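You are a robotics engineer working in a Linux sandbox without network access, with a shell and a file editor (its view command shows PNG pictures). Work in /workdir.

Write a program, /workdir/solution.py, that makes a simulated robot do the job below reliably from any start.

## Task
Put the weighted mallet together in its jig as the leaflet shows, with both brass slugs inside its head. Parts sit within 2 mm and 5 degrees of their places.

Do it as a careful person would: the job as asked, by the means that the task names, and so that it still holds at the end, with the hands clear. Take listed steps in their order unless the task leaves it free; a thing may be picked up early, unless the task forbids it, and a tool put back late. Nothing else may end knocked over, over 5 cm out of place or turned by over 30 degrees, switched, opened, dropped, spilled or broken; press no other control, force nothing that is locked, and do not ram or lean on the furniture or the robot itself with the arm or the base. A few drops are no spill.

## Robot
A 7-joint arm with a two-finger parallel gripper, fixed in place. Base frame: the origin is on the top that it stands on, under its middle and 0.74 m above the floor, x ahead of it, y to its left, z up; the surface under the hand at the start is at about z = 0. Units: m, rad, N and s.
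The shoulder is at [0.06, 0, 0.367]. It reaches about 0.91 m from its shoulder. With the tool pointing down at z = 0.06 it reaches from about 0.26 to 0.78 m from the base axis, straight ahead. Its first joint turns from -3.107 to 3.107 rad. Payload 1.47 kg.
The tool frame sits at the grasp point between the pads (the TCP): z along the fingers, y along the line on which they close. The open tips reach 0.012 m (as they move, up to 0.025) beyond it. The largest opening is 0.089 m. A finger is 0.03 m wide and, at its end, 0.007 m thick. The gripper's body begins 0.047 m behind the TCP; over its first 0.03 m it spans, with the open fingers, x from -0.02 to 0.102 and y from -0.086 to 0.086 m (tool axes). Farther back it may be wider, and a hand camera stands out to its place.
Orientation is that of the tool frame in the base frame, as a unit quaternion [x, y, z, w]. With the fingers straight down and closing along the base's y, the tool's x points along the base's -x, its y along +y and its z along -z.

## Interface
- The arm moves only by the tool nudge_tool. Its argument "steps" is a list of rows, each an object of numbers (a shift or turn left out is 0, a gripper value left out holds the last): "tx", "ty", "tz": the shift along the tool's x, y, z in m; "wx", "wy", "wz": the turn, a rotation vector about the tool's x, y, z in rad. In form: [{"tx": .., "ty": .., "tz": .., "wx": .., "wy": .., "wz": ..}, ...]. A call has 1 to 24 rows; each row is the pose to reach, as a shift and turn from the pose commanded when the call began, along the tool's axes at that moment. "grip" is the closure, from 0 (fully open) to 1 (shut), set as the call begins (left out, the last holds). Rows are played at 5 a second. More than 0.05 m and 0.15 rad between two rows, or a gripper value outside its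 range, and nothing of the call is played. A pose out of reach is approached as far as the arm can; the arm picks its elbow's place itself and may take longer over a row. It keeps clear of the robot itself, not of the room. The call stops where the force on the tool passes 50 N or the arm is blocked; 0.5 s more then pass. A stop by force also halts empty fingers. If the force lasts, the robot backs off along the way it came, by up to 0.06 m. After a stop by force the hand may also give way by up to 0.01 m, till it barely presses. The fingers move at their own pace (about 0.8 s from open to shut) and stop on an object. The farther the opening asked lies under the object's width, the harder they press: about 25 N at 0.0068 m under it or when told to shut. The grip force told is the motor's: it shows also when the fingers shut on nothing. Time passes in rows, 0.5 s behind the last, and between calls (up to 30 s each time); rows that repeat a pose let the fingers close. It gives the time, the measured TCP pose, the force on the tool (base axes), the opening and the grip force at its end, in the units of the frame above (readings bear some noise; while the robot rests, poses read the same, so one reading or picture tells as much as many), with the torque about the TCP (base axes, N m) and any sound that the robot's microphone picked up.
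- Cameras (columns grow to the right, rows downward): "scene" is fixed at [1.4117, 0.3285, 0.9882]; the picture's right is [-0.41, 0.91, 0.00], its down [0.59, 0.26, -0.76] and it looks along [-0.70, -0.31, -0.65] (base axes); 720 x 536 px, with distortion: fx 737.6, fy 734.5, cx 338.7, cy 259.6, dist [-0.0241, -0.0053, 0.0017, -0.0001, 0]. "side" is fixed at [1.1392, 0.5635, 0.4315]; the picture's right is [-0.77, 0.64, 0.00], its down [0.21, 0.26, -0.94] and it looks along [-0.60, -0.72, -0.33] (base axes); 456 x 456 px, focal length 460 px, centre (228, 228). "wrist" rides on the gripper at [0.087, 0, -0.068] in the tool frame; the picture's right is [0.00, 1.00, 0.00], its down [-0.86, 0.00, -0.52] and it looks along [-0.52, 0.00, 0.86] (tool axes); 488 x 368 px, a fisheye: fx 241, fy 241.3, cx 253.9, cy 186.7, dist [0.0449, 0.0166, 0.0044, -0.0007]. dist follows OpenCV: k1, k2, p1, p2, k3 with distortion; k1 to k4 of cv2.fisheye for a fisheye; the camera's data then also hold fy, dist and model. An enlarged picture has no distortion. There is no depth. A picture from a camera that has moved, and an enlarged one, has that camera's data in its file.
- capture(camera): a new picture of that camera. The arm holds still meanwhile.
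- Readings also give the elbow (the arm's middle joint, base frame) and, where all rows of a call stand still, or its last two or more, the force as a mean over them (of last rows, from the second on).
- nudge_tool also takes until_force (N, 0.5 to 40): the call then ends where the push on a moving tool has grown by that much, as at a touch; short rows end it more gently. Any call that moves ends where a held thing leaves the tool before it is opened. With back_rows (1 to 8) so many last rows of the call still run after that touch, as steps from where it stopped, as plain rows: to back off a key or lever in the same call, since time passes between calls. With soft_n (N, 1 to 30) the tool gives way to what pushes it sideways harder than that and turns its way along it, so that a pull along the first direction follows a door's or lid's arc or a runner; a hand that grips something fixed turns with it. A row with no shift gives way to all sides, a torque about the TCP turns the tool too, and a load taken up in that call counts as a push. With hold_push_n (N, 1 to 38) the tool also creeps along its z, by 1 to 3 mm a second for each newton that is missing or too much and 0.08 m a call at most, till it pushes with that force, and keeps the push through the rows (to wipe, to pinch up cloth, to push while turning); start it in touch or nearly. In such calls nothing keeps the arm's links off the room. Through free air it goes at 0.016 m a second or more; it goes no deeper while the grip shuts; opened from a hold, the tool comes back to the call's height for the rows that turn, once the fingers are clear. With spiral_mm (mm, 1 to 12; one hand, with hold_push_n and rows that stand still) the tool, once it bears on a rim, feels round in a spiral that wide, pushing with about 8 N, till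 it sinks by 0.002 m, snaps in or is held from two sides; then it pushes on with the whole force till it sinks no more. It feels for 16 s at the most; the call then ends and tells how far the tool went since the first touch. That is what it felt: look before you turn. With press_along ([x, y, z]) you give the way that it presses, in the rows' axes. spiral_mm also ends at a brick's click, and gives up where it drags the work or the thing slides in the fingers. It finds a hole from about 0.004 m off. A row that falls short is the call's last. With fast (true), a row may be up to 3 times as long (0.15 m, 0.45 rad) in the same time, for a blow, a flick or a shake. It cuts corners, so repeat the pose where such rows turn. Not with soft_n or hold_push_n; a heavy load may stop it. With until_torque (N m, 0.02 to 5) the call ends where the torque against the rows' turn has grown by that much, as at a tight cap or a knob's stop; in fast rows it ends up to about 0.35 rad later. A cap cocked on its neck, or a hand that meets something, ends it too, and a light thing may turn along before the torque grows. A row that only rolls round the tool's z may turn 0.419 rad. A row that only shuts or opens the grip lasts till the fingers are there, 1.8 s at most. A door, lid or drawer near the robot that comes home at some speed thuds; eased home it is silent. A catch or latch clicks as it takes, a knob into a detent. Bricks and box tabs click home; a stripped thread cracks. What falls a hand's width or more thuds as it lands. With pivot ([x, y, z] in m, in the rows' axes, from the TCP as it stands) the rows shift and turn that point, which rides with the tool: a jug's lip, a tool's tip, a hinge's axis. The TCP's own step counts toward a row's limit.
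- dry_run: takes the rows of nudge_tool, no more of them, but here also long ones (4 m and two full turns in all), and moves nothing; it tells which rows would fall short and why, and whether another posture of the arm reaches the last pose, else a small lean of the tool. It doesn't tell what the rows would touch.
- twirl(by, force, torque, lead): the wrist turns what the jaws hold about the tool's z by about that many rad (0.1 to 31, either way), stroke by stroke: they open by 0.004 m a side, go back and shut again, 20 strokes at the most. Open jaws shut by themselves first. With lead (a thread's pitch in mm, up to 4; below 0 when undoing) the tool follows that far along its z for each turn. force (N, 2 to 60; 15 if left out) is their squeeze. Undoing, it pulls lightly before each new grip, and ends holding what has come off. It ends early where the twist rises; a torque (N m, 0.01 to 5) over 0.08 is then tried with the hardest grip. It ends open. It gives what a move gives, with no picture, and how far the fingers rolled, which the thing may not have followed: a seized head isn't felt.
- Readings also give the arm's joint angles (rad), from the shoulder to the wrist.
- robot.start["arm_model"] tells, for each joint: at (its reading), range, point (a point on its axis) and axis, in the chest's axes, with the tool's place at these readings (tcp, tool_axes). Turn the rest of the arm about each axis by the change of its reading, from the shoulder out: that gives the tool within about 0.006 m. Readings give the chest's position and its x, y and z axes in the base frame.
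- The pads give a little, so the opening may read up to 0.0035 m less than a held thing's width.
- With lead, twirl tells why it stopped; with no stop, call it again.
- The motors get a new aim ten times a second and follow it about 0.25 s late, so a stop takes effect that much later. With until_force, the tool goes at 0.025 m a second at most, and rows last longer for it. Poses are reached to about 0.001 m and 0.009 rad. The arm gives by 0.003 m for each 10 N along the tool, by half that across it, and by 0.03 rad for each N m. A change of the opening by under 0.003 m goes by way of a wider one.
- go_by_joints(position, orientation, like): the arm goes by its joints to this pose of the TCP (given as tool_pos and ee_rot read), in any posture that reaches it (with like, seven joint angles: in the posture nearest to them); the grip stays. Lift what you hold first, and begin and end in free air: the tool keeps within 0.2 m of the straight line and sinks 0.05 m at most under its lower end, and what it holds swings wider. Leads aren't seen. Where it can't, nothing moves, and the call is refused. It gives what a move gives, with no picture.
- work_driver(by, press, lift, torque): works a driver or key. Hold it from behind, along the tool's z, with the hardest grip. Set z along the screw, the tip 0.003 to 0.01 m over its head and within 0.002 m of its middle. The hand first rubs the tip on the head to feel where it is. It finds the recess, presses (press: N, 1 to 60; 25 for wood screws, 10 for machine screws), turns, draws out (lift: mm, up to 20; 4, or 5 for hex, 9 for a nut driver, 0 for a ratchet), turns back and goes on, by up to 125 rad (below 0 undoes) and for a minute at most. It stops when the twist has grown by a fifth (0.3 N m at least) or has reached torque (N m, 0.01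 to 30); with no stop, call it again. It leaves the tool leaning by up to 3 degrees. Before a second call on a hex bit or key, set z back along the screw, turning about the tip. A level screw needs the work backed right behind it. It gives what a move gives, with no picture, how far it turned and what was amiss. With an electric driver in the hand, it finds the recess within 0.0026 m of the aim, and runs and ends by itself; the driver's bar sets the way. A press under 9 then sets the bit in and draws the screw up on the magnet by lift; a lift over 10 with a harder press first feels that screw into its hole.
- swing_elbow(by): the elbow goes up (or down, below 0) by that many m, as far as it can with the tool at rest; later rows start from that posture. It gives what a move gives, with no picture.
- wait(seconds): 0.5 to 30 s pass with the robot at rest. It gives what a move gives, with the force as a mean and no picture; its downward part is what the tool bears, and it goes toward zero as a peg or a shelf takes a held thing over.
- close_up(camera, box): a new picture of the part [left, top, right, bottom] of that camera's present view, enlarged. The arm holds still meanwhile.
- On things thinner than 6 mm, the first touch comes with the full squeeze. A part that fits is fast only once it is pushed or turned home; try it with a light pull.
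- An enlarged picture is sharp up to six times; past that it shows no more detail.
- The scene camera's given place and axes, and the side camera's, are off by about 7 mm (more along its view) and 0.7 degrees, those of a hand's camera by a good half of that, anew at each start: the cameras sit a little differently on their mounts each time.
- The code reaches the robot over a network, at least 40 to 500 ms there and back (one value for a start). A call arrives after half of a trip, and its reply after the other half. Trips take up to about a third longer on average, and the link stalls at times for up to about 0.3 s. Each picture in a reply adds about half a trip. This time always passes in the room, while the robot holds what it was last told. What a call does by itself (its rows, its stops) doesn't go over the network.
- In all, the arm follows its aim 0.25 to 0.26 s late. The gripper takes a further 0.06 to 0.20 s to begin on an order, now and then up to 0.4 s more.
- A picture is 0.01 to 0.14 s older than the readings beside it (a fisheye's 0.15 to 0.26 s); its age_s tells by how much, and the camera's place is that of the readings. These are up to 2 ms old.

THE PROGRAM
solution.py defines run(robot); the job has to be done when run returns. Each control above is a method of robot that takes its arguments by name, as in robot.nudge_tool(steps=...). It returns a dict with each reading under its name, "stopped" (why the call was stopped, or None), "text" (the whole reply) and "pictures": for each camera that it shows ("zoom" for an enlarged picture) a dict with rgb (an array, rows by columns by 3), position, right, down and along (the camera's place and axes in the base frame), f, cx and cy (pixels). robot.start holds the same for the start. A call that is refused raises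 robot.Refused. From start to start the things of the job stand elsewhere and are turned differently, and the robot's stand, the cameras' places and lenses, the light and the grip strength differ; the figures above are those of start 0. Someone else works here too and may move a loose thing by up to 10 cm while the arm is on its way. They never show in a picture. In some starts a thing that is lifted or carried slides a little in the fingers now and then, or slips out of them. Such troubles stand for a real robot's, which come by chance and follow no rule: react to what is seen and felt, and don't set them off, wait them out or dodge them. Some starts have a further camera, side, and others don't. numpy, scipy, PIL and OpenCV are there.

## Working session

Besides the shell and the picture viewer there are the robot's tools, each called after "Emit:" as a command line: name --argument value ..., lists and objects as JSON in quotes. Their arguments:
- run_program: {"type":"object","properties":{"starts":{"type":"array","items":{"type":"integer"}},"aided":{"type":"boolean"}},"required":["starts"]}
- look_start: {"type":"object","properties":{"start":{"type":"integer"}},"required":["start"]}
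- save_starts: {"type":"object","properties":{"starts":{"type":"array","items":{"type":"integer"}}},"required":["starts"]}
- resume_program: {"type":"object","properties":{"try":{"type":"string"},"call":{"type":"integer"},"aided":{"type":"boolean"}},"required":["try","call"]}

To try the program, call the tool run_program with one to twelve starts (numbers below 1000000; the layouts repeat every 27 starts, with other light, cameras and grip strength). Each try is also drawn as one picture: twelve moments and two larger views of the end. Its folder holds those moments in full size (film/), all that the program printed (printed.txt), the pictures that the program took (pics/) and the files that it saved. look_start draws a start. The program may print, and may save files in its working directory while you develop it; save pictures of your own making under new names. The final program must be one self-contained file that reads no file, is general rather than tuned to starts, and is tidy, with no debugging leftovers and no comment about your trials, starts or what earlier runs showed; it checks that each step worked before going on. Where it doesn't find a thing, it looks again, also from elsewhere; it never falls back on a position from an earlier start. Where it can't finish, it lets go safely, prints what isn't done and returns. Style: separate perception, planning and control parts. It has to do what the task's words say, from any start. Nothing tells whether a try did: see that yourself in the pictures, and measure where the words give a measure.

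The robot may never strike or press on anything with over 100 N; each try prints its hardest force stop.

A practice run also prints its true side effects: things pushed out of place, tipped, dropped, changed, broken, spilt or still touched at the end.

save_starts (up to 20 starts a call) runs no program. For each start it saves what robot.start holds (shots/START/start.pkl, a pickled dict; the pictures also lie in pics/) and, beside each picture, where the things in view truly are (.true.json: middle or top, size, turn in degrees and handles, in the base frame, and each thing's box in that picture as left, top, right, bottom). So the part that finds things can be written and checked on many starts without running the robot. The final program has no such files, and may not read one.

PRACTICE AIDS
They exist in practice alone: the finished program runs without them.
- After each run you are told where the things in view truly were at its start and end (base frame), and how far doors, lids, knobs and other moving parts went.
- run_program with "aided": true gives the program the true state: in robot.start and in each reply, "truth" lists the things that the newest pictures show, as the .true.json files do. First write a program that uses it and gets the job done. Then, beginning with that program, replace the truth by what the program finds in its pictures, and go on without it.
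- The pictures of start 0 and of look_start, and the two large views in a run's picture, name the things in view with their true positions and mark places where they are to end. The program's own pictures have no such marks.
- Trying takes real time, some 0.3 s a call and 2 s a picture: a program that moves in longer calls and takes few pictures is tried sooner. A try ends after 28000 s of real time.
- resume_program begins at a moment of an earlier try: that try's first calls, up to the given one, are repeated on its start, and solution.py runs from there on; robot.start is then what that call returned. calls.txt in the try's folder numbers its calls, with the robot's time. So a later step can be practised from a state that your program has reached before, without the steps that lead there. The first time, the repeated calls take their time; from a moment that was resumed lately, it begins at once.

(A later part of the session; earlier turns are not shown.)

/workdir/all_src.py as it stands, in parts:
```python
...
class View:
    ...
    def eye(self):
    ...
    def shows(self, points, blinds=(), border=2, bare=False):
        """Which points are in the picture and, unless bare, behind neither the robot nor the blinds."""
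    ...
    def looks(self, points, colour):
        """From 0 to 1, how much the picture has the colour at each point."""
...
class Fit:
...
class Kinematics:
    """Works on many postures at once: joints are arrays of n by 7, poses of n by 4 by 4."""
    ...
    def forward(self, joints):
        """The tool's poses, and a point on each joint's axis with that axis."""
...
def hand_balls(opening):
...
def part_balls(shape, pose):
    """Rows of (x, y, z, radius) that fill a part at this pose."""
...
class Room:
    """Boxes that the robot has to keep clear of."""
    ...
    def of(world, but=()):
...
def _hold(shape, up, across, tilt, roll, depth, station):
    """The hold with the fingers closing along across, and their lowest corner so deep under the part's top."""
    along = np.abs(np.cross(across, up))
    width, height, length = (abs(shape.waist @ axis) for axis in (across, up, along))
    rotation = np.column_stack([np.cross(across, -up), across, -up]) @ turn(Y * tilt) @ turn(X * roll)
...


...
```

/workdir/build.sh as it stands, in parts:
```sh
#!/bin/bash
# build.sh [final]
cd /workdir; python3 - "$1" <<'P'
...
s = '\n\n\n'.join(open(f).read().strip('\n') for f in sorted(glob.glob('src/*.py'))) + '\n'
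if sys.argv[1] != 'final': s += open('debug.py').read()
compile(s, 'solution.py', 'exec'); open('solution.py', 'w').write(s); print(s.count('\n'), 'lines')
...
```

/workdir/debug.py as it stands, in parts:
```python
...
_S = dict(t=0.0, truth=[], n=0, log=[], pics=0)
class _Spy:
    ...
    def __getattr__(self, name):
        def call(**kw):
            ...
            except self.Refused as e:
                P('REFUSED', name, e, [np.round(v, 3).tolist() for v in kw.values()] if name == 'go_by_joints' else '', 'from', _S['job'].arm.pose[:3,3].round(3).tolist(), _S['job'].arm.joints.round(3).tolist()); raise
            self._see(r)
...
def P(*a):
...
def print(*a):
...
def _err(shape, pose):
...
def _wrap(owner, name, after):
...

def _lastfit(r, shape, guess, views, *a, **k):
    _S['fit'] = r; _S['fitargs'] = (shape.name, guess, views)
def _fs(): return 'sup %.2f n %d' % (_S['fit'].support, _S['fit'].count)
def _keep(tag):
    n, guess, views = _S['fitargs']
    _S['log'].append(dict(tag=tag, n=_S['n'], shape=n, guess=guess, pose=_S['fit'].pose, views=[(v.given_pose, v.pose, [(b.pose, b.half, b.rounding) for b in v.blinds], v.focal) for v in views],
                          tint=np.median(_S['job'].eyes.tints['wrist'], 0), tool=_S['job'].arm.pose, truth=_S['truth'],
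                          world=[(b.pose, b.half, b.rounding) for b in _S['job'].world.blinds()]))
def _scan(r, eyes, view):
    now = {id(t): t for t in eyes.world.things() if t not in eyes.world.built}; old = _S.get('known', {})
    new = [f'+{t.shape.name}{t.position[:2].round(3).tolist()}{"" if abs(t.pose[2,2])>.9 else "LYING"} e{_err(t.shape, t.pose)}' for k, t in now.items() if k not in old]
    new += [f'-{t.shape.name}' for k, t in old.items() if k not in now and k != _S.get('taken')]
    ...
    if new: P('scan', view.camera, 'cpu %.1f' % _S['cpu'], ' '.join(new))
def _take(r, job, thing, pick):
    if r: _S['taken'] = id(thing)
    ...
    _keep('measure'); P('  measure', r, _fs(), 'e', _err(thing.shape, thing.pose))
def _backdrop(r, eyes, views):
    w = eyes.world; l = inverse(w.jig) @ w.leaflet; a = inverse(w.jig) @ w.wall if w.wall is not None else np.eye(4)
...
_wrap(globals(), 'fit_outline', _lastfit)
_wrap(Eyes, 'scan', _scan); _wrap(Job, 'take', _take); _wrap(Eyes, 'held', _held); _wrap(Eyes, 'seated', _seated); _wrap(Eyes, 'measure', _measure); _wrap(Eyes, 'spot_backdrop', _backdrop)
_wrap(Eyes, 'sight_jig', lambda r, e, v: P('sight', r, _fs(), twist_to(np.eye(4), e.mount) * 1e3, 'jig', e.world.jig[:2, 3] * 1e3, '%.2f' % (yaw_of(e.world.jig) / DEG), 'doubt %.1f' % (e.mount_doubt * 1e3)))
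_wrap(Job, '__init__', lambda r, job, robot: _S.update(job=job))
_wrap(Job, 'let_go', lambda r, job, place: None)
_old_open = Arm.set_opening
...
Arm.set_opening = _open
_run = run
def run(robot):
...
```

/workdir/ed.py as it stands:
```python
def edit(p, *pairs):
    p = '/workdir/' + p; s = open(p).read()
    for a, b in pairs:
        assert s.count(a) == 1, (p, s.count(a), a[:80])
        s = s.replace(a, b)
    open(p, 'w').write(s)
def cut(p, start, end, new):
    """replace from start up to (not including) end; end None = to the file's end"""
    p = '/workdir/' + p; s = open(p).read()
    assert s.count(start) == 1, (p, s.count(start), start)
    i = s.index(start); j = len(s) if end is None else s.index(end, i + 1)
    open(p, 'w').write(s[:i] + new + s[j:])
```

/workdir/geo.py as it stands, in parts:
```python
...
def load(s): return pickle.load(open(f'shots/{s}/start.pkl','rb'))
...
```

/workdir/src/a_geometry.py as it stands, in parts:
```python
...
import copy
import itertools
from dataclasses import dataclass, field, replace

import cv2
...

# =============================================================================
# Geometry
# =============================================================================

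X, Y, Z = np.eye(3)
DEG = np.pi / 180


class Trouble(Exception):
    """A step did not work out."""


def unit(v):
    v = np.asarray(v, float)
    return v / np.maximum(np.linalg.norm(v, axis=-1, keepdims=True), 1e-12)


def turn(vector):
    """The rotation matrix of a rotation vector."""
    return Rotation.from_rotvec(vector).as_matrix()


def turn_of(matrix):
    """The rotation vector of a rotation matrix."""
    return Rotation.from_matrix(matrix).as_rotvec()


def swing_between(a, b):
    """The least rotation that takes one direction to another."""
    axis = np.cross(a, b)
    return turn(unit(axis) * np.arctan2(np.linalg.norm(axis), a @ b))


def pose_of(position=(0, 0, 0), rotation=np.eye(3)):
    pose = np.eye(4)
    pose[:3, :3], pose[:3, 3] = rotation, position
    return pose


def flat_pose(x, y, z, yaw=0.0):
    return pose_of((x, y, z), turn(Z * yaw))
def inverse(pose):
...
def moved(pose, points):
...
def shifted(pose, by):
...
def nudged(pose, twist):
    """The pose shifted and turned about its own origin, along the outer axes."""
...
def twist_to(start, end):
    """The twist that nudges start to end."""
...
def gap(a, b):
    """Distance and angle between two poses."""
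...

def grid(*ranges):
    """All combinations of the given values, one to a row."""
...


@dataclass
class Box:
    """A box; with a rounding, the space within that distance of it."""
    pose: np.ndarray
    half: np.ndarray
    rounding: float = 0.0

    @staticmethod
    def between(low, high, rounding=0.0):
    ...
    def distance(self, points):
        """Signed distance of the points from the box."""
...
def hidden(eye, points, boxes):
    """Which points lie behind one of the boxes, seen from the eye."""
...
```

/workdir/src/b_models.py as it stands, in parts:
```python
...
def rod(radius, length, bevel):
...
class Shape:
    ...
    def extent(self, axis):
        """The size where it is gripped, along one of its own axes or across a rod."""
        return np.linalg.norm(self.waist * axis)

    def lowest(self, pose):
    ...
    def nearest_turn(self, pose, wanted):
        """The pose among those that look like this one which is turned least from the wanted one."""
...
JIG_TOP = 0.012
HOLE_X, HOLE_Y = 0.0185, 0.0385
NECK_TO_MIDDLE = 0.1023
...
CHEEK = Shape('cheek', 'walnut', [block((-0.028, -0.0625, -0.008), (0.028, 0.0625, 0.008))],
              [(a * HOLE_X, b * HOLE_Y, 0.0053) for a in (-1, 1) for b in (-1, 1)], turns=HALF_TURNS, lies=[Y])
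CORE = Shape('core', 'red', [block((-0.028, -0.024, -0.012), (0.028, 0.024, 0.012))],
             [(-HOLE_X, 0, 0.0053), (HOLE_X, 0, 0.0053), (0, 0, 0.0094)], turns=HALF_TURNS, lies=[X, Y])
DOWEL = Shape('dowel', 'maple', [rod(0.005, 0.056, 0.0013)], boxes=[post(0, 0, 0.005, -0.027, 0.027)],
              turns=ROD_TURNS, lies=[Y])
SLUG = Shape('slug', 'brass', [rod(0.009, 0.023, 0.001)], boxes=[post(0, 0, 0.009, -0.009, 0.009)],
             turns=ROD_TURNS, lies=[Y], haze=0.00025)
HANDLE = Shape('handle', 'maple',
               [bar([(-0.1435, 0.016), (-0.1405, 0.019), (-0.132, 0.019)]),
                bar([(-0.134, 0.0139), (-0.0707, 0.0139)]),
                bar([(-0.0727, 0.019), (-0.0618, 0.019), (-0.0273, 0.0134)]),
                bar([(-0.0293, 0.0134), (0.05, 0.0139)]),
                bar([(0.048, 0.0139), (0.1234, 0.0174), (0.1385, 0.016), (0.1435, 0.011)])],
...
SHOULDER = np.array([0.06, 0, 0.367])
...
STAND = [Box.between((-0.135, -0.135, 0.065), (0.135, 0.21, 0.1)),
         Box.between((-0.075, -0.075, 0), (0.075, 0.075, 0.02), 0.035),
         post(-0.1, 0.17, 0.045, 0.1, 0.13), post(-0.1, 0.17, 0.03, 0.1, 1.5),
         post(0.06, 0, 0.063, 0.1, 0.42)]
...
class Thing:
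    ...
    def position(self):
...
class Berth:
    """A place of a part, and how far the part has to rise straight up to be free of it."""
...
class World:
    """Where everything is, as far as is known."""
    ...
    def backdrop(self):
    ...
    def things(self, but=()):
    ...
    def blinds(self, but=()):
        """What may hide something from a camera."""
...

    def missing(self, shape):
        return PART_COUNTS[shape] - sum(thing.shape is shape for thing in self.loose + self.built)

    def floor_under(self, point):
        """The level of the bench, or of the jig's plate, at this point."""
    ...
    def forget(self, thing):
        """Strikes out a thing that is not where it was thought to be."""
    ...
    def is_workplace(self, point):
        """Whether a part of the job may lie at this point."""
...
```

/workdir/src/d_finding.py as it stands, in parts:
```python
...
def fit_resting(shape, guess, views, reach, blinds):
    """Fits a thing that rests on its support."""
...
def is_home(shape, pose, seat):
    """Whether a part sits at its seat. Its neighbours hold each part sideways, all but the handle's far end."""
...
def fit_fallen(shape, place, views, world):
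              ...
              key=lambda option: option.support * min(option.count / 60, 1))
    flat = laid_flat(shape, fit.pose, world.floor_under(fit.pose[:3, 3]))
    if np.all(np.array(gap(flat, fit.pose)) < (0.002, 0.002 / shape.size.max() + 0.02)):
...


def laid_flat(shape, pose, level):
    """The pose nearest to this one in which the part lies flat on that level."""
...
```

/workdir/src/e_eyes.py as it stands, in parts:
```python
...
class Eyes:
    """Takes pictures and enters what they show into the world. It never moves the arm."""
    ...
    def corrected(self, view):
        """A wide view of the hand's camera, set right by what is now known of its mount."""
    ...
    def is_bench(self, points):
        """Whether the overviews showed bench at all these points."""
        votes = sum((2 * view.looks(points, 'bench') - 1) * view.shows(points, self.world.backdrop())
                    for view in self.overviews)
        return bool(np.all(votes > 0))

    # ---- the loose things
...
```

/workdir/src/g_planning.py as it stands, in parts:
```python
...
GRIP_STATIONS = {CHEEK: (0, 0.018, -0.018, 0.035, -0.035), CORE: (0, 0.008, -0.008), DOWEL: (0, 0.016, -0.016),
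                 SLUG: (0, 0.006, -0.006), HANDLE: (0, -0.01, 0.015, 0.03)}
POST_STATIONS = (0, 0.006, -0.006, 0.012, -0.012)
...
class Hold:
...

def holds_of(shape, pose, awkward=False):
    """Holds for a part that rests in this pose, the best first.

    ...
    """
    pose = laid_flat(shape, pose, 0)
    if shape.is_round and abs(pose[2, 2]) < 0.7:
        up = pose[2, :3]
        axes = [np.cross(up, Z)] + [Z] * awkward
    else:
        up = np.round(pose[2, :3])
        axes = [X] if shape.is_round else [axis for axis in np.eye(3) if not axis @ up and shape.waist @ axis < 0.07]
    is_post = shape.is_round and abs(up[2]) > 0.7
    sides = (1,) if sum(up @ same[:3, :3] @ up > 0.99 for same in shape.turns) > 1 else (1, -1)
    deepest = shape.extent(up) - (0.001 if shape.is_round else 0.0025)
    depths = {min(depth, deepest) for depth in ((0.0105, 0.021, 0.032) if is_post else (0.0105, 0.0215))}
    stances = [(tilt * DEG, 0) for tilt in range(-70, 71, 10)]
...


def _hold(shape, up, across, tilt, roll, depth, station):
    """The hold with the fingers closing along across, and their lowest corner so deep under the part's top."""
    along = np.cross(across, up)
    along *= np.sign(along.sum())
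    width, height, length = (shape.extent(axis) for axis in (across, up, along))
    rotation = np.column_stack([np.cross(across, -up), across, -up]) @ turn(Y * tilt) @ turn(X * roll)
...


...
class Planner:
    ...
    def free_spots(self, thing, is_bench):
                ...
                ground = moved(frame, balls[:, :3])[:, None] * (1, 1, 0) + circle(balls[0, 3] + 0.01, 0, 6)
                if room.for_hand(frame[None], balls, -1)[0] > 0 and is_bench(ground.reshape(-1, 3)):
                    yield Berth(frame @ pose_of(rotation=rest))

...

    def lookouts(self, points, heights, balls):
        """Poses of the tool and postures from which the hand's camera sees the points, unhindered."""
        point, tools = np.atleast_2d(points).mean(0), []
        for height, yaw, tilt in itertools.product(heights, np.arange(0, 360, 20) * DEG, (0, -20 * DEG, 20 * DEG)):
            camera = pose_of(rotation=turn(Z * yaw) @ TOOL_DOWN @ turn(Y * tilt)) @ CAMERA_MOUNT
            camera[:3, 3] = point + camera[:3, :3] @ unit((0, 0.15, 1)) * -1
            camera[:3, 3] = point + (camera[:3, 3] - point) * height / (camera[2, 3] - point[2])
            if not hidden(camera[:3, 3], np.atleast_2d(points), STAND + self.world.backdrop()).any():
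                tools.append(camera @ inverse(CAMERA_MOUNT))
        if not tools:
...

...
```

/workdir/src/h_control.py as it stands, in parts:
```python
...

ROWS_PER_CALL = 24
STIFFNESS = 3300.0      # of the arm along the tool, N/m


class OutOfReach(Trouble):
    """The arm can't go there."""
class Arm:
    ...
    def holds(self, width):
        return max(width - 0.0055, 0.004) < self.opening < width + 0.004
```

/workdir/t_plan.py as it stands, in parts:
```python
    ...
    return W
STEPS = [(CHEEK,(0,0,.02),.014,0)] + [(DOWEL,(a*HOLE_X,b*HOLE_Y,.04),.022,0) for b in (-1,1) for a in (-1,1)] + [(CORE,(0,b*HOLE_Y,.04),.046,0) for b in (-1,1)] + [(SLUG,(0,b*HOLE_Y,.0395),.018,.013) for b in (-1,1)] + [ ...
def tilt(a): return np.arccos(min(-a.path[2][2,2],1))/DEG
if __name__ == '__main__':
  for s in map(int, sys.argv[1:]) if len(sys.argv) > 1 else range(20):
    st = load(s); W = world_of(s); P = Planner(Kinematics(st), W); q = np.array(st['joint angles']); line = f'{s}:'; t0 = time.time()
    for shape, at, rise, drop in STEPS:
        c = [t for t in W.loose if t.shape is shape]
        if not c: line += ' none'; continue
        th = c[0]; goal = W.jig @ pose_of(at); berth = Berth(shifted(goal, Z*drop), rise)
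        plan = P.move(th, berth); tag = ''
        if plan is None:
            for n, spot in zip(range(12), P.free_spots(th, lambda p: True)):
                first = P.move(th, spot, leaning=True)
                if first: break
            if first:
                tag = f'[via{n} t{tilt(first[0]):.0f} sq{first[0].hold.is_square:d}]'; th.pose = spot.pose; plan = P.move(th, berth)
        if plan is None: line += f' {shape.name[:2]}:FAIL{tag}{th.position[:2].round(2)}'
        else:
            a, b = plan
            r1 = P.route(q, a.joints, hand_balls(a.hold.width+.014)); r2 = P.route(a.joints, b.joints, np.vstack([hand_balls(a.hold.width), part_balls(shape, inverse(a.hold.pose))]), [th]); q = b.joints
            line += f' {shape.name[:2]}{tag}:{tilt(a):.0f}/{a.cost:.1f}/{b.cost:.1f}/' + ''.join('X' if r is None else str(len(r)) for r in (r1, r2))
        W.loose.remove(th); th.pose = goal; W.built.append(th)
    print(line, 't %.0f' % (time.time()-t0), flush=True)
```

```bash
cd /workdir && python3 - <<'E'
from ed import *
edit('src/g_planning.py',
('''    pose = laid_flat(shape, pose, 0)
    if shape.is_round and abs(pose[2, 2]) < 0.7:
        up = pose[2, :3]
        axes = [np.cross(up, Z)] + [Z] * awkward
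    else:
        up = np.round(pose[2, :3])
        axes = [X] if shape.is_round else [axis for axis in np.eye(3) if not axis @ up and shape.waist @ axis < 0.07]
    is_post = shape.is_round and abs(up[2]) > 0.7
''', '''    up = upmost_axis(pose)
    is_post = shape.is_round and up[2] != 0
    axes = [Y] if is_post else [axis for axis in np.eye(3) if not axis @ up and shape.extent(axis) < 0.07
                                and (awkward or not (shape.is_round and axis[2]))]
'''),
('(0.001 if shape.is_round else 0.0025)\n    depths', '(0.0013 if shape.is_round else 0.0025)\n    depths'),
('''    along = np.cross(across, up)
    along *= np.sign(along.sum())
''', '''    along = np.abs(np.cross(across, up))
'''))
edit('src/b_models.py', ('''        """The size where it is gripped, along one of its own axes or across a rod."""
        return np.linalg.norm(self.waist * axis)
''', '''        """The size where it is gripped, along one of its own axes."""
        return abs(self.waist @ axis)
'''))
edit('src/a_geometry.py', ('''def grid(*ranges):''', '''def upmost_axis(pose):
    """That one of a pose's own axes, or their opposites, which points most nearly up."""
    nearest = np.abs(pose[2, :3]).argmax()
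    return np.eye(3)[nearest] * np.sign(pose[2, nearest])


def grid(*ranges):'''))
cut('src/d_finding.py', '    flat = laid_flat(shape, fit.pose', None, '''    if shape.is_round:
        heading = flat_pose(0, 0, 0, np.arctan2(fit.pose[1, 2], fit.pose[0, 2]))
        fit.pose = shape.nearest_turn(fit.pose, heading @ pose_of(rotation=shape.rests[1]))
    flat = pose_of(fit.pose[:3, 3], swing_between(fit.pose[:3, :3] @ upmost_axis(fit.pose), Z) @ fit.pose[:3, :3])
    flat = shifted(flat, Z * (world.floor_under(flat[:3, 3]) - shape.lowest(flat)))
    is_flat = np.all(np.array(gap(flat, fit.pose)) < (0.002, 0.02 + 0.002 / shape.size.max()))
    return fit_resting(shape, flat, views, 0.002, blinds) if is_flat else fit
''')
edit('src/d_finding.py', ('''        heading = flat_pose(0, 0, 0, np.arctan2(fit.pose[1, 2], fit.pose[0, 2]))
        fit.pose = shape.nearest_turn(fit.pose, heading @ pose_of(rotation=shape.rests[1]))
''', '''        axis = fit.pose[:3, 2]
        level = unit(np.cross(Z + 1e-6 * X, axis))
        fit.pose = pose_of(fit.pose[:3, 3], np.column_stack([np.cross(level, axis), level, axis]))
'''))
edit('src/g_planning.py', ('''@dataclass
class Lookout:
    pose: np.ndarray
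    joints: np.ndarray
    cost: float


''', ''), ('''def holds_of(''', '''@dataclass
class Lookout:
    pose: np.ndarray
    joints: np.ndarray
    cost: float


def holds_of('''))

cut('src/h_control.py', 'ROWS_PER_CALL = 24', 'class OutOfReach', '''ROWS_PER_CALL = 24
ENTRY_GAP = 0.006       # a part is lined up this far above the point where it goes in


''')
edit('src/h_control.py', ('''        return max(width - 0.0055, 0.004) < self.opening < width + 0.004
''', '''        return max(width - 0.0055, 0.004) < self.opening < width + 0.004


@dataclass
class Load:
    """A part in the hand."""
    shape: Shape
    pose: np.ndarray        # in the tool's frame
    width: float

    def hold(self):
        return Hold(inverse(self.pose), self.width, RELEASE_PLAY)


class Hand:
    """Gets about, takes parts and puts them down, and notices when one leaves the fingers."""

    def __init__(self, arm, eyes, planner, world):
        self.arm, self.eyes, self.planner, self.world = arm, eyes, planner, world
        self.load = None
        self.way_out = []       # poses that lead back up from where the hand is at work

    # ---- getting about

    def balls(self):
        """What the hand takes up, with its load."""
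        hand = hand_balls(self.arm.opening)
        return np.vstack([hand, part_balls(self.load.shape, self.load.pose)]) if self.load else hand

    def travel(self, pose, joints):
        route = self.planner.route(self.arm.joints, joints, self.balls())
        if route is None:
            raise OutOfReach('there is no free way')
        stages = self.planner.stages(self.arm.joints, route)
        poses = self.planner.kinematics.forward(stages)[0]
        poses[-1] = pose
        for waypoint, posture in zip(poses, stages):
            self.arm.go_by_joints(waypoint, posture)
            self._check_move()
        self.arm.rest()
        self.check_load()

    def move(self, poses, step=0.012):
        self.arm.glide(poses, step)
        self._check_move()

    def feel(self, pose, step, force):
        """Goes towards the pose till it meets that force; tells whether it got there."""
        arrived = self.arm.glide([pose], step, until_force=force)
        self.check_load()
        return arrived

    def back_out(self):
        """Goes back up to where the hand can travel."""
        ahead = [pose for pose in self.way_out if pose[2, 3] > self.arm.pose[2, 3] + 0.002]
        if ahead:
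            self.move(ahead)
        self.way_out = []

    def _check_move(self):
        self.check_load()
        if self.arm.stopped:
            raise Trouble(f'the arm was stopped ({self.arm.stopped})')

    def check_load(self):
        if self.load and not self.arm.holds(self.load.width):
            shape = self.load.shape
            self.world.fallen, self.load = Thing(shape, self.arm.pose @ self.load.pose), None
            raise Trouble(f'the {shape.name} has left the fingers')

    # ---- taking a part

    def take(self, thing, pick):
        """Hovers over a part, looks at it and picks it up; False if it has to be planned anew."""
        self.arm.set_opening(pick.hold.opening)
        self._come_to(pick)
        wide = self.eyes.wide()
        self.eyes.scan(wide)
        if thing not in self.world.loose or not self.eyes.measure(thing, wide):
            self.world.forget(thing)
            return False
        pick = self.planner.access(thing.shape, self.planner.berth_of(thing), pick.hold,
                                   Room.of(self.world, but=[thing]), self.arm.joints)
        if not pick or np.any(np.array(gap(pick.path[0], self.arm.pose)) > (0.035, 0.3)) or not self._can_follow(pick):
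            return False
        self._grasp(thing, pick)
        return True

    def _come_to(self, access):
        try:
            self.travel(access.path[0], access.joints)
        except OutOfReach:
            self.planner.barred.append(access.path[2])
            raise

    def _can_follow(self, access):
        works = self.arm.can_follow(access.path)
        if not works:
            self.planner.barred.append(access.path[2])
        return works

    def _grasp(self, thing, pick):
        arm, hold, (hover, entry, grasp) = self.arm, pick.hold, pick.path
        self.move([hover], 0.02)
        self.way_out = [entry, hover]
        if not (self.feel(entry, 0.006, 4) and self.feel(grasp, 0.005, 4)) and gap(arm.pose, grasp)[0] > 0.0015:
            self.world.forget(thing)
            raise Trouble(f'the fingers met something on their way to the {thing.shape.name}')
        in_hand = inverse(arm.pose) @ pick.part
        arm.set_opening(0)
        if not arm.holds(hold.width):
            arm.set_opening(hold.opening)
            self.world.forget(thing)
            raise Trouble(f'the fingers did not close on the {thing.shape.name}')
        self.world.loose.remove(thing)
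        self.load = Load(thing.shape, squared(in_hand, hold), hold.width)
        self._leave(pick)

    def _leave(self, access):
        """Leaves a berth by the way that was planned, taken from where the hand is."""
        self.way_out = [shifted(self.arm.pose, pose[:3, 3] - access.path[2, :3, 3]) for pose in access.path[1::-1]]
        self.back_out()

    # ---- putting a part down

    def access_to(self, berth):
        """The way to bring the load to the berth as it is held, or None."""
        return self.planner.access(self.load.shape, berth, self.load.hold(), Room.of(self.world), self.arm.joints)

    def see_load(self, mates=()):
        """Measures how the load sits in the fingers; tells whether that worked."""
        pose = self.eyes.held(self.load.shape, self.load.pose, mates)
        if pose is not None:
            self.load.pose = pose
        return pose is not None

    def bring(self, berth):
        """Carries the load to hover over the berth; gives the access, or None if it can't get there as it is held."""
        for _ in range(4):
            place, planned = self.access_to(berth), self.load.pose
            if not place:
                return None
            self._come_to(place)
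            self.see_load()
            if np.all(np.array(gap(planned, self.load.pose)) < (0.003, 0.06)) and self._can_follow(place):
                self.way_out = list(place.path[1::-1])
                return place
        return None

    def tool_for(self, pose):
        """The tool's pose that puts the load at this one."""
        return self.load.shape.nearest_turn(pose, self.arm.pose @ self.load.pose) @ inverse(self.load.pose)

    def let_go(self, place):
        self.arm.set_opening(self.load.hold().opening)
        self.load = None
        self._leave(place)

    def put_down(self, berth):
        """Lays the load on the bench; tells whether it could get there."""
        shape, place = self.load.shape, self.bring(berth)
        if place:
            self.move([self.tool_for(shifted(berth.pose, Z * berth.rise))])
            self.feel(self.tool_for(shifted(berth.pose, -Z * 0.002)), 0.002, 3)
            self.world.loose.append(Thing(shape, berth.pose, 0.004))
            self.let_go(place)
        return place is not None

    def lay_aside(self):
        """Lays the load on a free spot of the bench; failing that, sets it down gently where the hand is."""
        thing = Thing(self.load.shape, self.arm.pose @ self.load.pose)
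        for spot in itertools.islice(self.planner.free_spots(thing, self.eyes.is_bench), 150):
            if self.put_down(spot):
                return
        self.way_out = [self.arm.pose]
        self.feel(shifted(self.arm.pose, -Z * (thing.shape.lowest(self.arm.pose @ self.load.pose) + 0.002)), 0.003, 3)
        self.arm.set_opening(self.load.hold().opening)
        self.world.fallen, self.load = thing, None
        self.back_out()

    def insert(self, step, seat, mates):
        """Puts the load into its seat, led by its mates, a dictionary of built parts and their seats.

        Tells whether it could get there as it is held.
        """
        arm, shape = self.arm, self.load.shape
        place = self.bring(step.berth(seat))
        if not place:
            return False

        def goal(offset=(0, 0)):
            lead = np.mean([mate.position - pose[:3, 3] for mate, pose in mates.items()] or [np.zeros(3)], 0)
            return self.tool_for(shifted(step.berth(seat).pose, np.r_[lead[:2] + seat[:2, :2] @ offset, 0]))

        for offset in 0.0012 * np.array([(0, 0), (0, 0), (0, 1), (0, -1), (1, 0), (-1, 0)]):
            self.move([shifted(goal(), Z * step.berth(seat).rise)])
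            self.see_load(mates)
            home = goal(offset)
            self.move([shifted(home, Z * step.berth(seat).rise)])
            self.feel(shifted(home, -Z * 0.0012 * (not step.drop)), 0.002, step.force)
            short = arm.pose[2, 3] - home[2, 3]
            if short < 0.002 and (not self.see_load() or arm.pose[2, 3] - goal()[2, 3] < 0.004):
                self.let_go(place)
                return True
            self.move([shifted(arm.pose, Z * (step.berth(seat).rise - short))])
        raise Trouble(f'the {shape.name} does not go in')


def squared(in_hand, hold):
    """A part's pose in the tool's frame, once the pads have centred it and turned it flat to them."""
    if not hold.is_square:
        return in_hand
    planned = inverse(hold.pose)
    return nudged(planned, twist_to(planned, in_hand) * (1, 0, 1, 0, 1, 0))
'''))
open('src/i_job.py', 'w').write('''# =============================================================================
# The job
# =============================================================================

@dataclass(eq=False)
class Step:
    """One part of the mallet."""
    name: str
    shape: Shape
    place: tuple            # in the jig's frame
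    depth: float            # how deep the hand puts it in
    force: float            # how hard it may be pushed
    mate: Shape = None      # what it joins
    drop: float = 0.0       # how far it slides on by itself

    def berth(self, seat):
        return Berth(shifted(seat, Z * self.drop), self.depth + ENTRY_GAP)


SIDES = (('right', -1), ('left', 1))
STEPS = [Step('lower cheek', CHEEK, (0, 0, 0.02), 0.008, 10),
         *(Step(f'{end} {side} dowel', DOWEL, (a * HOLE_X, b * HOLE_Y, 0.04), 0.016, 14, CHEEK)
           for side, b in SIDES for end, a in (('front', -1), ('rear', 1))),
         *(Step(f'{side} core', CORE, (0, b * HOLE_Y, 0.04), 0.04, 12, CHEEK) for side, b in SIDES),
         *(Step(f'{side} slug', SLUG, (0, b * HOLE_Y, 0.0395), 0.011, 10, CORE, drop=0.013) for side, b in SIDES),
         Step('handle', HANDLE, (NECK_TO_MIDDLE, 0, 0.04), 0.024, 4, CORE),
         Step('upper cheek', CHEEK, (0, 0, 0.06), 0.016, 15)]
TALLEST_PART = 0.068


class Scout:
    """Takes the hand's camera to where it sees what is wanted."""

    def __init__(self, hand):
        self.hand, self.arm, self.eyes, self.planner, self.world = hand, hand.arm, hand.eyes, hand.planner, hand.world

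    def look_at(self, point, heights, unlike=()):
        """Goes to where the camera sees the point, turned away from the poses in unlike; gives the view or None."""
        def cost(lookout):
            turned = min([gap(lookout.pose, pose)[1] for pose in unlike] + [1.6])
            return lookout.cost + 0.6 * distance_of(self.arm.joints, lookout.joints) - 3 * turned

        for lookout in sorted(self.planner.lookouts(point, heights, self.hand.balls()), key=cost)[:4]:
            with suppress(OutOfReach):
                self.hand.travel(lookout.pose, lookout.joints)
                return self.eyes.wide()
        return None

    def look_round(self, point, heights, count):
        """Views of a point from several sides."""
        visited = []
        for _ in range(count):
            view = self.look_at(point, heights, visited)
            if view is None:
                return
            visited.append(self.arm.pose)
            yield view

    def survey(self):
        """Finds the jig and what stands round it, and learns how the hand's camera sits."""
        world, eyes, arm = self.world, self.eyes, self.arm
        self.hand.move([shifted(arm.pose, Z * max(0.335 - arm.pose[2, 3], 0.0))], 0.02)
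        if world.jig is None:
            self._spot_jig()
        eyes.spot_backdrop(eyes.overviews)
        views = []
        for view in self.look_round(moved(world.jig, (0.06, 0, 0.02)), (0.4, 0.45), 4):
            eyes.sight_jig(view)
            eyes.scan(eyes.corrected(view))
            views.append(view)
        eyes.overviews += [eyes.corrected(view) for view in views]
        is_plain = eyes.spot_backdrop(views + [eyes.first['scene']])
        world.backdrop_doubt, world.cruise_level = 0.008 if is_plain else 0.03, TALLEST_PART + 0.004
        for view in self.look_round(moved(world.jig, (0, 0, 0.02)), (0.19,), 3):
            eyes.sight_jig(view)
            eyes.scan(eyes.corrected(view))
        if eyes.mount_doubt > 0.002:
            raise Trouble('the jig could not be measured')

    def _spot_jig(self):
        """Finds the jig in the first pictures or, failing that, from high above the bench."""
        eyes = self.eyes
        if eyes.spot_jig(eyes.overviews):
            return
        for angle in np.array([0, 45, -45, 90, -90]) * DEG:
            view = self.look_at(moved(flat_pose(*SHOULDER[:2], 0, angle), 0.42 * X), (0.42, 0.47))
            if view and eyes.spot_jig([view, eyes.wide('scene')]):
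                return
        raise Trouble('the jig is not to be seen')

    def find(self, shape):
        """The loose parts of this shape, those nearest to the jig's head first; searches if none is known."""
        world = self.world
        if not world.loose_of(shape):
            places = [thing.position for thing in world.gone if thing.shape is shape]
            self.search(shape, places[-1] if places else world.jig[:3, 3])
        return sorted(world.loose_of(shape), key=lambda thing: np.linalg.norm(thing.position - world.jig[:3, 3]))

    def search(self, shape, start):
        """Looks for one more part of this shape, first about the start and then all over the bench."""
        world, eyes = self.world, self.eyes
        missing, examined = world.missing(shape), []
        for view in self._sweep(start * (1, 1, 0) + Z * 0.015, 0.3 if shape is HANDLE else 0.25):
            eyes.scan(view)
            for place in eyes.suspects(shape, view)[:3]:
                if world.missing(shape) == missing and all(np.linalg.norm(place - other) > 0.03 for other in examined):
                    examined.append(place)
                    self.examine(shape, place)
            if world.missing(shape) < missing:
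                return
        raise Trouble(f'the {shape.name} is not to be seen')

    def _sweep(self, start, height):
        """Views of the start from two sides, those of the fixed cameras, and then views of the rest of the bench."""
        unseen = self.eyes.bench_points()
        views = itertools.chain(self.look_round(start, (height, height + 0.08), 2),
                                (self.eyes.wide(camera) for camera in self.eyes.first if camera != 'wrist'))
        for _ in range(40):
            view = next(views, None)
            if view is None and len(unseen):
                point = unseen[np.linalg.norm(unseen - start, axis=1).argmin()]
                unseen = unseen[np.linalg.norm(unseen - point, axis=1) > 0.05]
                view = self.look_at(point, (0.25, 0.33))
            if view and len(unseen):
                is_near = np.linalg.norm(unseen - view.eye, axis=1) < 0.45
                unseen = unseen[~(is_near & view.shows(unseen, self.world.blinds(), border=25))]
            if view:
                yield view

    def examine(self, shape, place):
        """Looks from several sides at what may be a part; if it is one, it is entered."""
        views = []
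        for _ in self.look_round(place, (0.25, 0.32) if shape is HANDLE else (0.19, 0.26), 4):
            views += filter(None, [self.eyes.around(shape, place)])
            thing = self.eyes.fallen(shape, place, views) if len(views) > 2 else None
            if thing:
                self.world.loose.append(thing)
                return


class Job:
    def __init__(self, robot):
        self.world, arm = World(), Arm(robot)
        kinematics = Kinematics(robot.start)
        self.eyes = Eyes(robot, arm, kinematics, self.world)
        self.planner = Planner(kinematics, self.world)
        self.hand = Hand(arm, self.eyes, self.planner, self.world)
        self.scout = Scout(self.hand)
        self.done = {}          # for each step that is done, its part

    def run(self):
        self.persist('jig', self.scout.survey, tries=3)
        for step in STEPS:
            self.persist(step.name, lambda: self.build(step))

    def persist(self, name, action, tries=10):
        for _ in range(tries):
            try:
                self.hand.back_out()
                return action()
            except Trouble as trouble:
                print(f'{name}: {trouble}')
        raise Trouble(f'gave up on the {name}')

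    def finish(self):
        """Leaves the hand empty and clear of the work."""
        with suppress(Trouble):
            self.persist('hand', self._clear_hand, tries=3)
        left = [step.name for step in STEPS if step not in self.done]
        print(f'Not done: {", ".join(left)}.' if left else 'The mallet is put together.')

    def _clear_hand(self):
        if self.hand.load:
            self.hand.lay_aside()
        if self.world.jig is not None:
            self.scout.look_at(moved(self.world.jig, (0.06, 0, 0.02)), (0.3, 0.4))

    def seat_of(self, step):
        return self.world.jig @ pose_of(step.place)

    def build(self, step):
        """Puts one part in, and ends only when it has been seen to be home."""
        if self.world.fallen:
            self.account_for(self.world.fallen, step)
        if step in self.done:
            return
        seat = self.seat_of(step)
        if not self.hand.load:
            self.fetch(step.shape, step.berth(seat))
        mates = {thing: self.seat_of(other) for other, thing in self.done.items()
                 if other.shape is step.mate and other.place[1] * step.place[1] >= 0}
        if not self.hand.insert(step, seat, mates):
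            self.hand.lay_aside()
            raise Trouble(f'the {step.shape.name} has to be held in another way')
        if not self.confirm(step):
            self.world.fallen = Thing(step.shape, seat)
            raise Trouble(f'the {step.shape.name} is not seen to be home')

    def confirm(self, step):
        """Looks whether a step's part is home; if so, the step is done."""
        pose = self.eyes.seated(step.shape, self.seat_of(step))
        if pose is not None:
            self.enter(step, Thing(step.shape, pose))
        return pose is not None

    def enter(self, step, thing):
        self.done[step], self.world.fallen = thing, None
        self.world.built.append(thing)

    def account_for(self, fallen, step):
        """Finds a part that has left the hand: in a seat that is open to it, or else lying somewhere."""
        world, shape = self.world, fallen.shape
        alike = itertools.takewhile(lambda other: other.shape is shape, STEPS[STEPS.index(step):])
        near = [other for other in alike if other not in self.done and gap(self.seat_of(other), fallen.pose)[0] < 0.13]
        if near:
            for _ in self.scout.look_round(np.mean([self.seat_of(other)[:3, 3] for other in near], 0), (0.17, 0.22), 2):
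                if any(self.confirm(other) for other in near):
                    return
        known = world.loose_of(shape)
        self.scout.search(shape, fallen.position)
        world.fallen = None
        thing = next(thing for thing in world.loose_of(shape) if thing not in known)
        for other in near:
            if is_home(shape, thing.pose, self.seat_of(other)):
                world.loose.remove(thing)
                self.enter(other, thing)

    def fetch(self, shape, berth):
        """Ends with a part of this shape in the hand, held so that it can be put down at the berth."""
        for _ in range(6):
            thing, pick, spot = self.choose(shape, berth)
            if self.hand.take(thing, pick):
                if not spot:
                    return
                if not self.hand.put_down(spot):
                    self.hand.lay_aside()
        raise Trouble(f'the {shape.name} could not be taken')

    def choose(self, shape, berth):
        """A part, the way to take it, and the spot on which it has to be taken anew, if it has."""
        for thing in self.scout.find(shape):
            plan, spot = self.planner.move(thing, berth), None
            if not plan:
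                plan, spot = self.planner.detour(thing, berth, self.eyes.is_bench)
            if plan:
                return thing, plan[0], spot
        self.planner.barred.clear()
        self.world.forget(self.scout.find(shape)[0])
        raise Trouble(f'there is no way to take the {shape.name}')


def run(robot):
    job = Job(robot)
    try:
        job.run()
    except Trouble as trouble:
        print(f'Stopped: {trouble}.')
    finally:
        job.finish()
''')
edit('src/a_geometry.py', ('import itertools\n', 'import itertools\nfrom contextlib import suppress\n'))
edit('src/b_models.py', ('''    def missing(self, shape):''', '''    def loose_of(self, shape):
        return [thing for thing in self.loose if thing.shape is shape]

    def missing(self, shape):'''))
edit('src/e_eyes.py', ('''        """Whether the overviews showed bench at all these points."""
        votes = sum((2 * view.looks(points, 'bench') - 1) * view.shows(points, self.world.backdrop())
                    for view in self.overviews)
        return bool(np.all(votes > 0))
''', '''        """At which of these points the overviews showed bench."""
        return sum((2 * view.looks(points, 'bench') - 1) * view.shows(points, self.world.backdrop())
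                   for view in self.overviews) > 0

    def bench_points(self):
        """Points just over the bench and the jig, all over the part of it where the job's things may lie."""
        steps = np.arange(-0.88, 0.89, 0.04)
        points = np.array([point for point in grid(steps, steps, [0]) + SHOULDER * (1, 1, 0)
                           if self.world.is_workplace(point)])
        is_bench = self.is_bench(points)
        is_near = np.linalg.norm(points[:, None] - points[is_bench], axis=2).min(1) < 0.06
        points = points[is_near] + Z * 0.016
        return points[np.min([box.distance(points) for box in STAND + self.world.backdrop()], axis=0) > 0.02]
'''))
edit('src/g_planning.py', ('and is_bench(ground.reshape(-1, 3)):', 'and is_bench(ground.reshape(-1, 3)).all():'),
('''    def lookouts(self, points, heights, balls):
        """Poses of the tool and postures from which the hand's camera sees the points, unhindered."""
        point, tools = np.atleast_2d(points).mean(0), []
''', '''    def lookouts(self, point, heights, balls):
        """Poses of the tool and postures from which the hand's camera sees the point, unhindered."""
        tools = []
'''),
('''            camera[:3, 3] = point + camera[:3, :3] @ unit((0, 0.15, 1)) * -1
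            camera[:3, 3] = point + (camera[:3, 3] - point) * height / (camera[2, 3] - point[2])
            if not hidden(camera[:3, 3], np.atleast_2d(points), STAND + self.world.backdrop()).any():
''', '''            sight = camera[:3, :3] @ (0, 0.15, 1)
            camera[:3, 3] = point + sight * height / sight[2]
            if not hidden(camera[:3, 3], point[None], STAND + self.world.backdrop())[0]:
'''))

cut('debug.py', 'def _take(r', 'def _backdrop', '''def _take(r, hand, thing, pick):
    if r: _S['taken'] = id(thing)
    P('take', thing.shape.name, r, 'tilt %.0f' % (np.arccos(min(-pick.path[2][2, 2], 1)) / DEG), 'w %.1f' % (hand.arm.opening * 1e3), 'cost %.1f' % pick.cost, 'tight' * (pick.hold.play < 0.005))
def _held(r, eyes, shape, in_hand, mates=()):
    _keep('held', shape); P('  held', _fs(shape), None if r is None else (twist_to(in_hand, r)[[0, 1, 2, 4]] * 1e3, 'e', _err(shape, eyes.arm.pose @ r)), *[(inverse(eyes.world.jig) @ m.pose)[:2, 3] * 1e3 for m in mates])
def _seated(r, eyes, shape, pose):
    if shape is not SLUG: _keep('seated', shape)
    P('  seated', shape.name, r is not None, *(() if shape is SLUG else (_fs(shape), twist_to(pose, _S['fit', shape.name][0].pose) * 1e3)))
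def _measure(r, eyes, thing, wide):
    _keep('measure', thing.shape); P('  measure', r, _fs(thing.shape), 'e', _err(thing.shape, thing.pose))
def _fallen(r, eyes, shape, place, views):
    w = eyes.world
    if ('fit', shape.name) in _S:
        _S['fit', shape.name] = (_S['ff'], pose_of(place), views); _keep('fallen', shape)
        _S['log'][-1]['things'] = [(t.shape.name, t.pose, t.doubt, t in w.built) for t in w.things()]; _S['log'][-1]['fix'] = (w.jig, w.leaflet, w.wall)
    f = _S['ff']; t = [t for t in _S['truth'] if t['name'].endswith(shape.name)]
    t = min(t, key=lambda t: np.linalg.norm(t['centre'] - place)) if t else {}
    P('  fallen', shape.name, r is not None, 'sup %.2f n %d' % (f.support, f.count), 'jig', (inverse(w.jig) @ f.pose)[:3, 3] * 1e3, 'tilt %.0f' % (np.arccos(abs(f.pose[2, 2])) / DEG), 'e', _err(shape, f.pose), 'true tilt', t.get('tilt'), 'cpu %.1f' % _S['cpu'])
''')
cut('debug.py', 'def _lastfit(', 'def _scan(', '''def _lastfit(r, shape, guess, views, *a, **k):
    _S['fit', shape.name] = _S['last'] = (r, guess, views)
def _fs(shape=None):
    f = _S.get(('fit', shape.name) if shape else 'last', (Fit(None),))[0]; return 'sup %.2f n %d' % (f.support, f.count)
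def _keep(tag, shape):
    if ('fit', shape.name) not in _S: return
    fit, guess, views = _S['fit', shape.name]
    _S['log'].append(dict(tag=tag, n=_S['n'], shape=shape.name, guess=guess, pose=fit.pose, views=[(v.given_pose, v.pose, [(b.pose, b.half, b.rounding) for b in v.blinds], v.focal) for v in views],
                          tint=np.median(_S['job'].eyes.tints['wrist'], 0), tool=_S['job'].hand.arm.pose, truth=_S['truth'],
                          world=[(b.pose, b.half, b.rounding) for b in _S['job'].world.blinds()]))
''')
cut('debug.py', "_wrap(Job, 'let_go'", '_run = run', '''_wrap(globals(), 'fit_fallen', lambda r, *a: _S.update(ff=r)); _wrap(Eyes, 'fallen', _fallen)
_wrap(globals(), 'refit_held', lambda r, shape, *a: P('  refit', 'sup %.2f' % r.support))
_wrap(Eyes, 'suspects', lambda r, e, shape, v: P('  suspects', v.camera, shape.name, [p[:2].round(3).tolist() for p in r[:4]]))
_wrap(Planner, 'detour', lambda r, p, thing, *a: P('  detour', thing.shape.name, r[0] is not None, 'cpu %.0f' % _S['cpu']))
_old_open = Arm.set_opening
def _open(arm, opening):
    job = _S['job']
    if job.hand.load and opening > 0:
        P('  release at', (inverse(job.world.jig) @ arm.pose @ job.hand.load.pose)[:3, 3] * 1e3, 'F', arm.force)
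    _old_open(arm, opening)
Arm.set_opening = _open
DROPS = 0.0
_rng = None
_old_bring = Hand.bring
def _bring(hand, berth):
    """test only: lose the part somewhere on its way"""
    global _rng
    _rng = _rng or np.random.default_rng(int(abs(hand.world.jig[0, 3]) * 1e7) % 100000)
    key = ('dropped', len(_S['job'].done))
    if key not in _S and _rng.random() < DROPS:
        _S[key] = True
        place = hand.access_to(berth)
        if place:
            share = min(_rng.uniform(0, 1.25), 1)
            route = hand.planner.route(hand.arm.joints, place.joints, hand.balls())
            if route is not None:
                nodes = np.vstack([hand.arm.joints, route]); d = np.r_[0, np.cumsum(distance_of(nodes[1:], nodes[:-1]))]
                q = np.array([np.interp(share * d[-1], d, nodes[:, k]) for k in range(7)])
                hand.travel(hand.planner.kinematics.forward(q)[0][0], q)
                P('DROP', hand.load.shape.name, 'share %.2f' % share, (inverse(hand.world.jig) @ hand.arm.pose @ hand.load.pose)[:3, 3] * 1e3)
                _old_open(hand.arm, hand.load.width + 0.012); _old_open(hand.arm, 0); hand.check_load()
    return _old_bring(hand, berth)
Hand.bring = _bring
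''')
edit('debug.py', ("_wrap(Job, 'take', _take)", "_wrap(Hand, 'take', _take)"), ("_S['job'].arm.pose[:3,3].round(3).tolist(), _S['job'].arm.joints", "_S['job'].hand.arm.pose[:3,3].round(3).tolist(), _S['job'].hand.arm.joints"))
edit('build.sh', ("if sys.argv[1] != 'final': s += open('debug.py').read()", "if sys.argv[1] != 'final': s += open('debug.py').read().replace('DROPS = 0.0', 'DROPS = ' + (sys.argv[1] or '0'))"))
E
./build.sh
```

```text
2464 lines
```

```bash
cd /workdir && python3 - <<'E'
s = open('t_plan.py').read()
i = s.index("STEPS = [(CHEEK")
s = s[:i] + '''def tilt(a): return np.arccos(min(-a.path[2][2,2],1))/DEG
LIE = 'lie' in sys.argv
if __name__ == '__main__':
  for s in [int(a) for a in sys.argv[1:] if a.isdigit()] or range(20):
    st = load(s); W = world_of(s); P = Planner(Kinematics(st), W); q = np.array(st['joint angles']); line = f'{s}:'; t0 = time.time(); rng = np.random.default_rng(s)
    for step in STEPS:
        shape = step.shape; c = W.loose_of(shape)
        if not c: line += ' none'; continue
        th = c[0]; goal = W.jig @ pose_of(step.place); berth = step.berth(goal)
        if LIE and shape.is_round:
            th.pose = W.jig @ flat_pose(rng.uniform(.07, .2), rng.uniform(-.07, .07), JIG_TOP + shape.size[0]/2, rng.uniform(0, 6.3)) @ pose_of(rotation=shape.rests[1])
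        if LIE and not shape.is_round: W.loose.remove(th); th.pose = goal; W.built.append(th); continue
        plan = P.move(th, berth); tag = ''
        if plan is None:
            first, spot = P.detour(th, berth, lambda p: np.ones(len(p), bool))
            if first:
                tag = f'[via t{tilt(first[0]):.0f} sq{first[0].hold.is_square:d}]'; th.pose = spot.pose; plan = P.move(th, berth)
        if plan is None: line += f' {shape.name[:2]}:FAIL{tag}{th.position[:2].round(2)}'
        else:
            a, b = plan
            r1 = P.route(q, a.joints, hand_balls(a.hold.opening)); r2 = P.route(a.joints, b.joints, np.vstack([hand_balls(a.hold.width), part_balls(shape, inverse(a.hold.pose))]), [th]); q = b.joints
            line += f' {shape.name[:2]}{tag}:{tilt(a):.0f}>{tilt(b):.0f}/{a.hold.cost+a.cost+b.cost:.0f}' + ''.join('X' if r is None else '' for r in (r1, r2))
        W.loose.remove(th); th.pose = goal; W.built.append(th)
    print(line, 't %.0f' % (time.time()-t0), flush=True)
'''
open('t_plan.py', 'w').write(s)
E
(timeout 500 python3 t_plan.py lie 0 1 2 3 4 5 > v/p1.txt 2>&1 &  timeout 500 python3 t_plan.py 0 3 4 11 12 15 > v/p2.txt 2>&1; wait); cat v/p1.txt v/p2.txt
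```

```text
0: do:20>70/3 do:20>70/3 do:20>70/4 do:20>70/3 sl:FAIL[ 0.35 -0.11] sl:FAIL[ 0.44 -0.22] t 47
1: do:20>70/3 do:20>70/3 do:30>60/4 do:20>70/4 sl:FAIL[0.4  0.19] sl:FAIL[0.39 0.28] t 48
2: do:20>70/3 do:20>70/3 do:30>60/4 do:30>60/4 sl:FAIL[ 0.43 -0.13] sl:FAIL[ 0.38 -0.14] t 64
3: do:20>70/3 do:20>70/3 do:30>60/4 do:20>70/6 sl:FAIL[ 0.36 -0.06] sl:FAIL[0.34 0.02] t 45
4: do:20>70/3 do:20>70/3 do:20>70/4 do:40>50/5 sl:FAIL[ 0.33 -0.14] sl:FAIL[ 0.32 -0.17] t 61
5: do:20>70/3 do:20>70/3 do:20>70/4 do:40>50/4 sl:FAIL[0.29 0.16] sl:FAIL[0.23 0.24] t 62
0: ch:0>0/1 do:10>10/1 do:10>10/2 do:10>10/2 do:10>10/2 co:0>0/1 co:0>0/1 sl:30>30/4 sl:0>0/2 ha:40>40/3 ch:20>20/2 t 8
3: ch:0>0/1 do:0>0/2 do:0>0/2 do:0>0/1 do:0>0/1 co:0>0/1 co:0>0/1 sl:40>40/4 sl:20>20/3 ha[via t22 sq0]:0>0/1 ch:0>0/2 t 29
4: ch:10>10/1 do:20>20/2 do:20>20/2 do:20>20/2 do:20>20/5 co:30>30/3 co:0>0/1 sl:0>0/2 sl:30>30/3 ha:0>0/2 ch:0>0/1 t 46
11: ch:20>20/2 do:10>10/1 do:10>10/2 do:20>20/2 do:30>30/3 co:0>0/2 co:10>10/1 sl:0>0/3 sl:0>0/2 ha:10>10/3 ch:30>30/2 t 19
12: ch:20>20/2 do:20>20/2 do:20>20/2 do:10>10/1 do:10>10/2 co:20>20/2 co:10>10/2 sl:30>30/7 sl:20>20/4 ha:10>10/4 ch:20>20/2 t 20
15: ch:0>0/1 do:10>10/2 do:10>10/2 do:10>10/2 do:10>10/2 co:10>10/2 co:20>20/2 sl:0>0/2 sl:40>40/4 ha:10>10/2 ch:0>0/1 t 10
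```

```bash
cd /workdir && sed -i 's/SLUG: (0, 0.006, -0.006), HANDLE/SLUG: (0, 0.006, -0.006, 0.01, -0.01, 0.014, -0.014), HANDLE/' src/g_planning.py && (timeout 500 python3 t_plan.py lie 0 1 2 12 > v/p1.txt 2>&1 &  timeout 500 python3 t_plan.py lie 3 4 5 17 > v/p2.txt 2>&1; wait); cat v/p1.txt v/p2.txt
```

```text
0: do:20>70/3 do:20>70/3 do:20>70/4 do:20>70/3 sl[via t30 sq1]:0>0/2 sl[via t30 sq1]:0>0/2 t 7
1: do:20>70/3 do:20>70/3 do:30>60/4 do:20>70/4 sl[via t30 sq1]:0>0/2 sl[via t30 sq1]:0>0/2 t 8
2: do:20>70/3 do:20>70/3 do:30>60/4 do:30>60/4 sl[via t30 sq1]:0>0/2 sl[via t30 sq1]:0>0/2 t 9
12: do:20>70/4 do:30>60/5 do:60>30/6 do[via t55 sq1]:20>70/3 sl:FAIL[0.19 0.08] sl:FAIL[0.22 0.04] t 256
3: do:20>70/3 do:20>70/3 do:30>60/4 do:20>70/6 sl[via t30 sq1]:0>0/2 sl[via t30 sq1]:0>0/2 t 8
4: do:20>70/3 do:20>70/3 do:20>70/4 do:40>50/5 sl[via t30 sq1]:0>0/2 sl[via t30 sq1]:0>0/2 t 10
5: do:20>70/3 do:20>70/3 do:20>70/4 do:40>50/4 sl[via t50 sq1]:0>0/2 sl[via t30 sq1]:0>0/2 t 7
17: do:20>70/3 do:20>70/3 do:20>70/4 do:20>70/6 sl[via t30 sq1]:0>0/2 sl[via t30 sq1]:0>0/2 t 10
```

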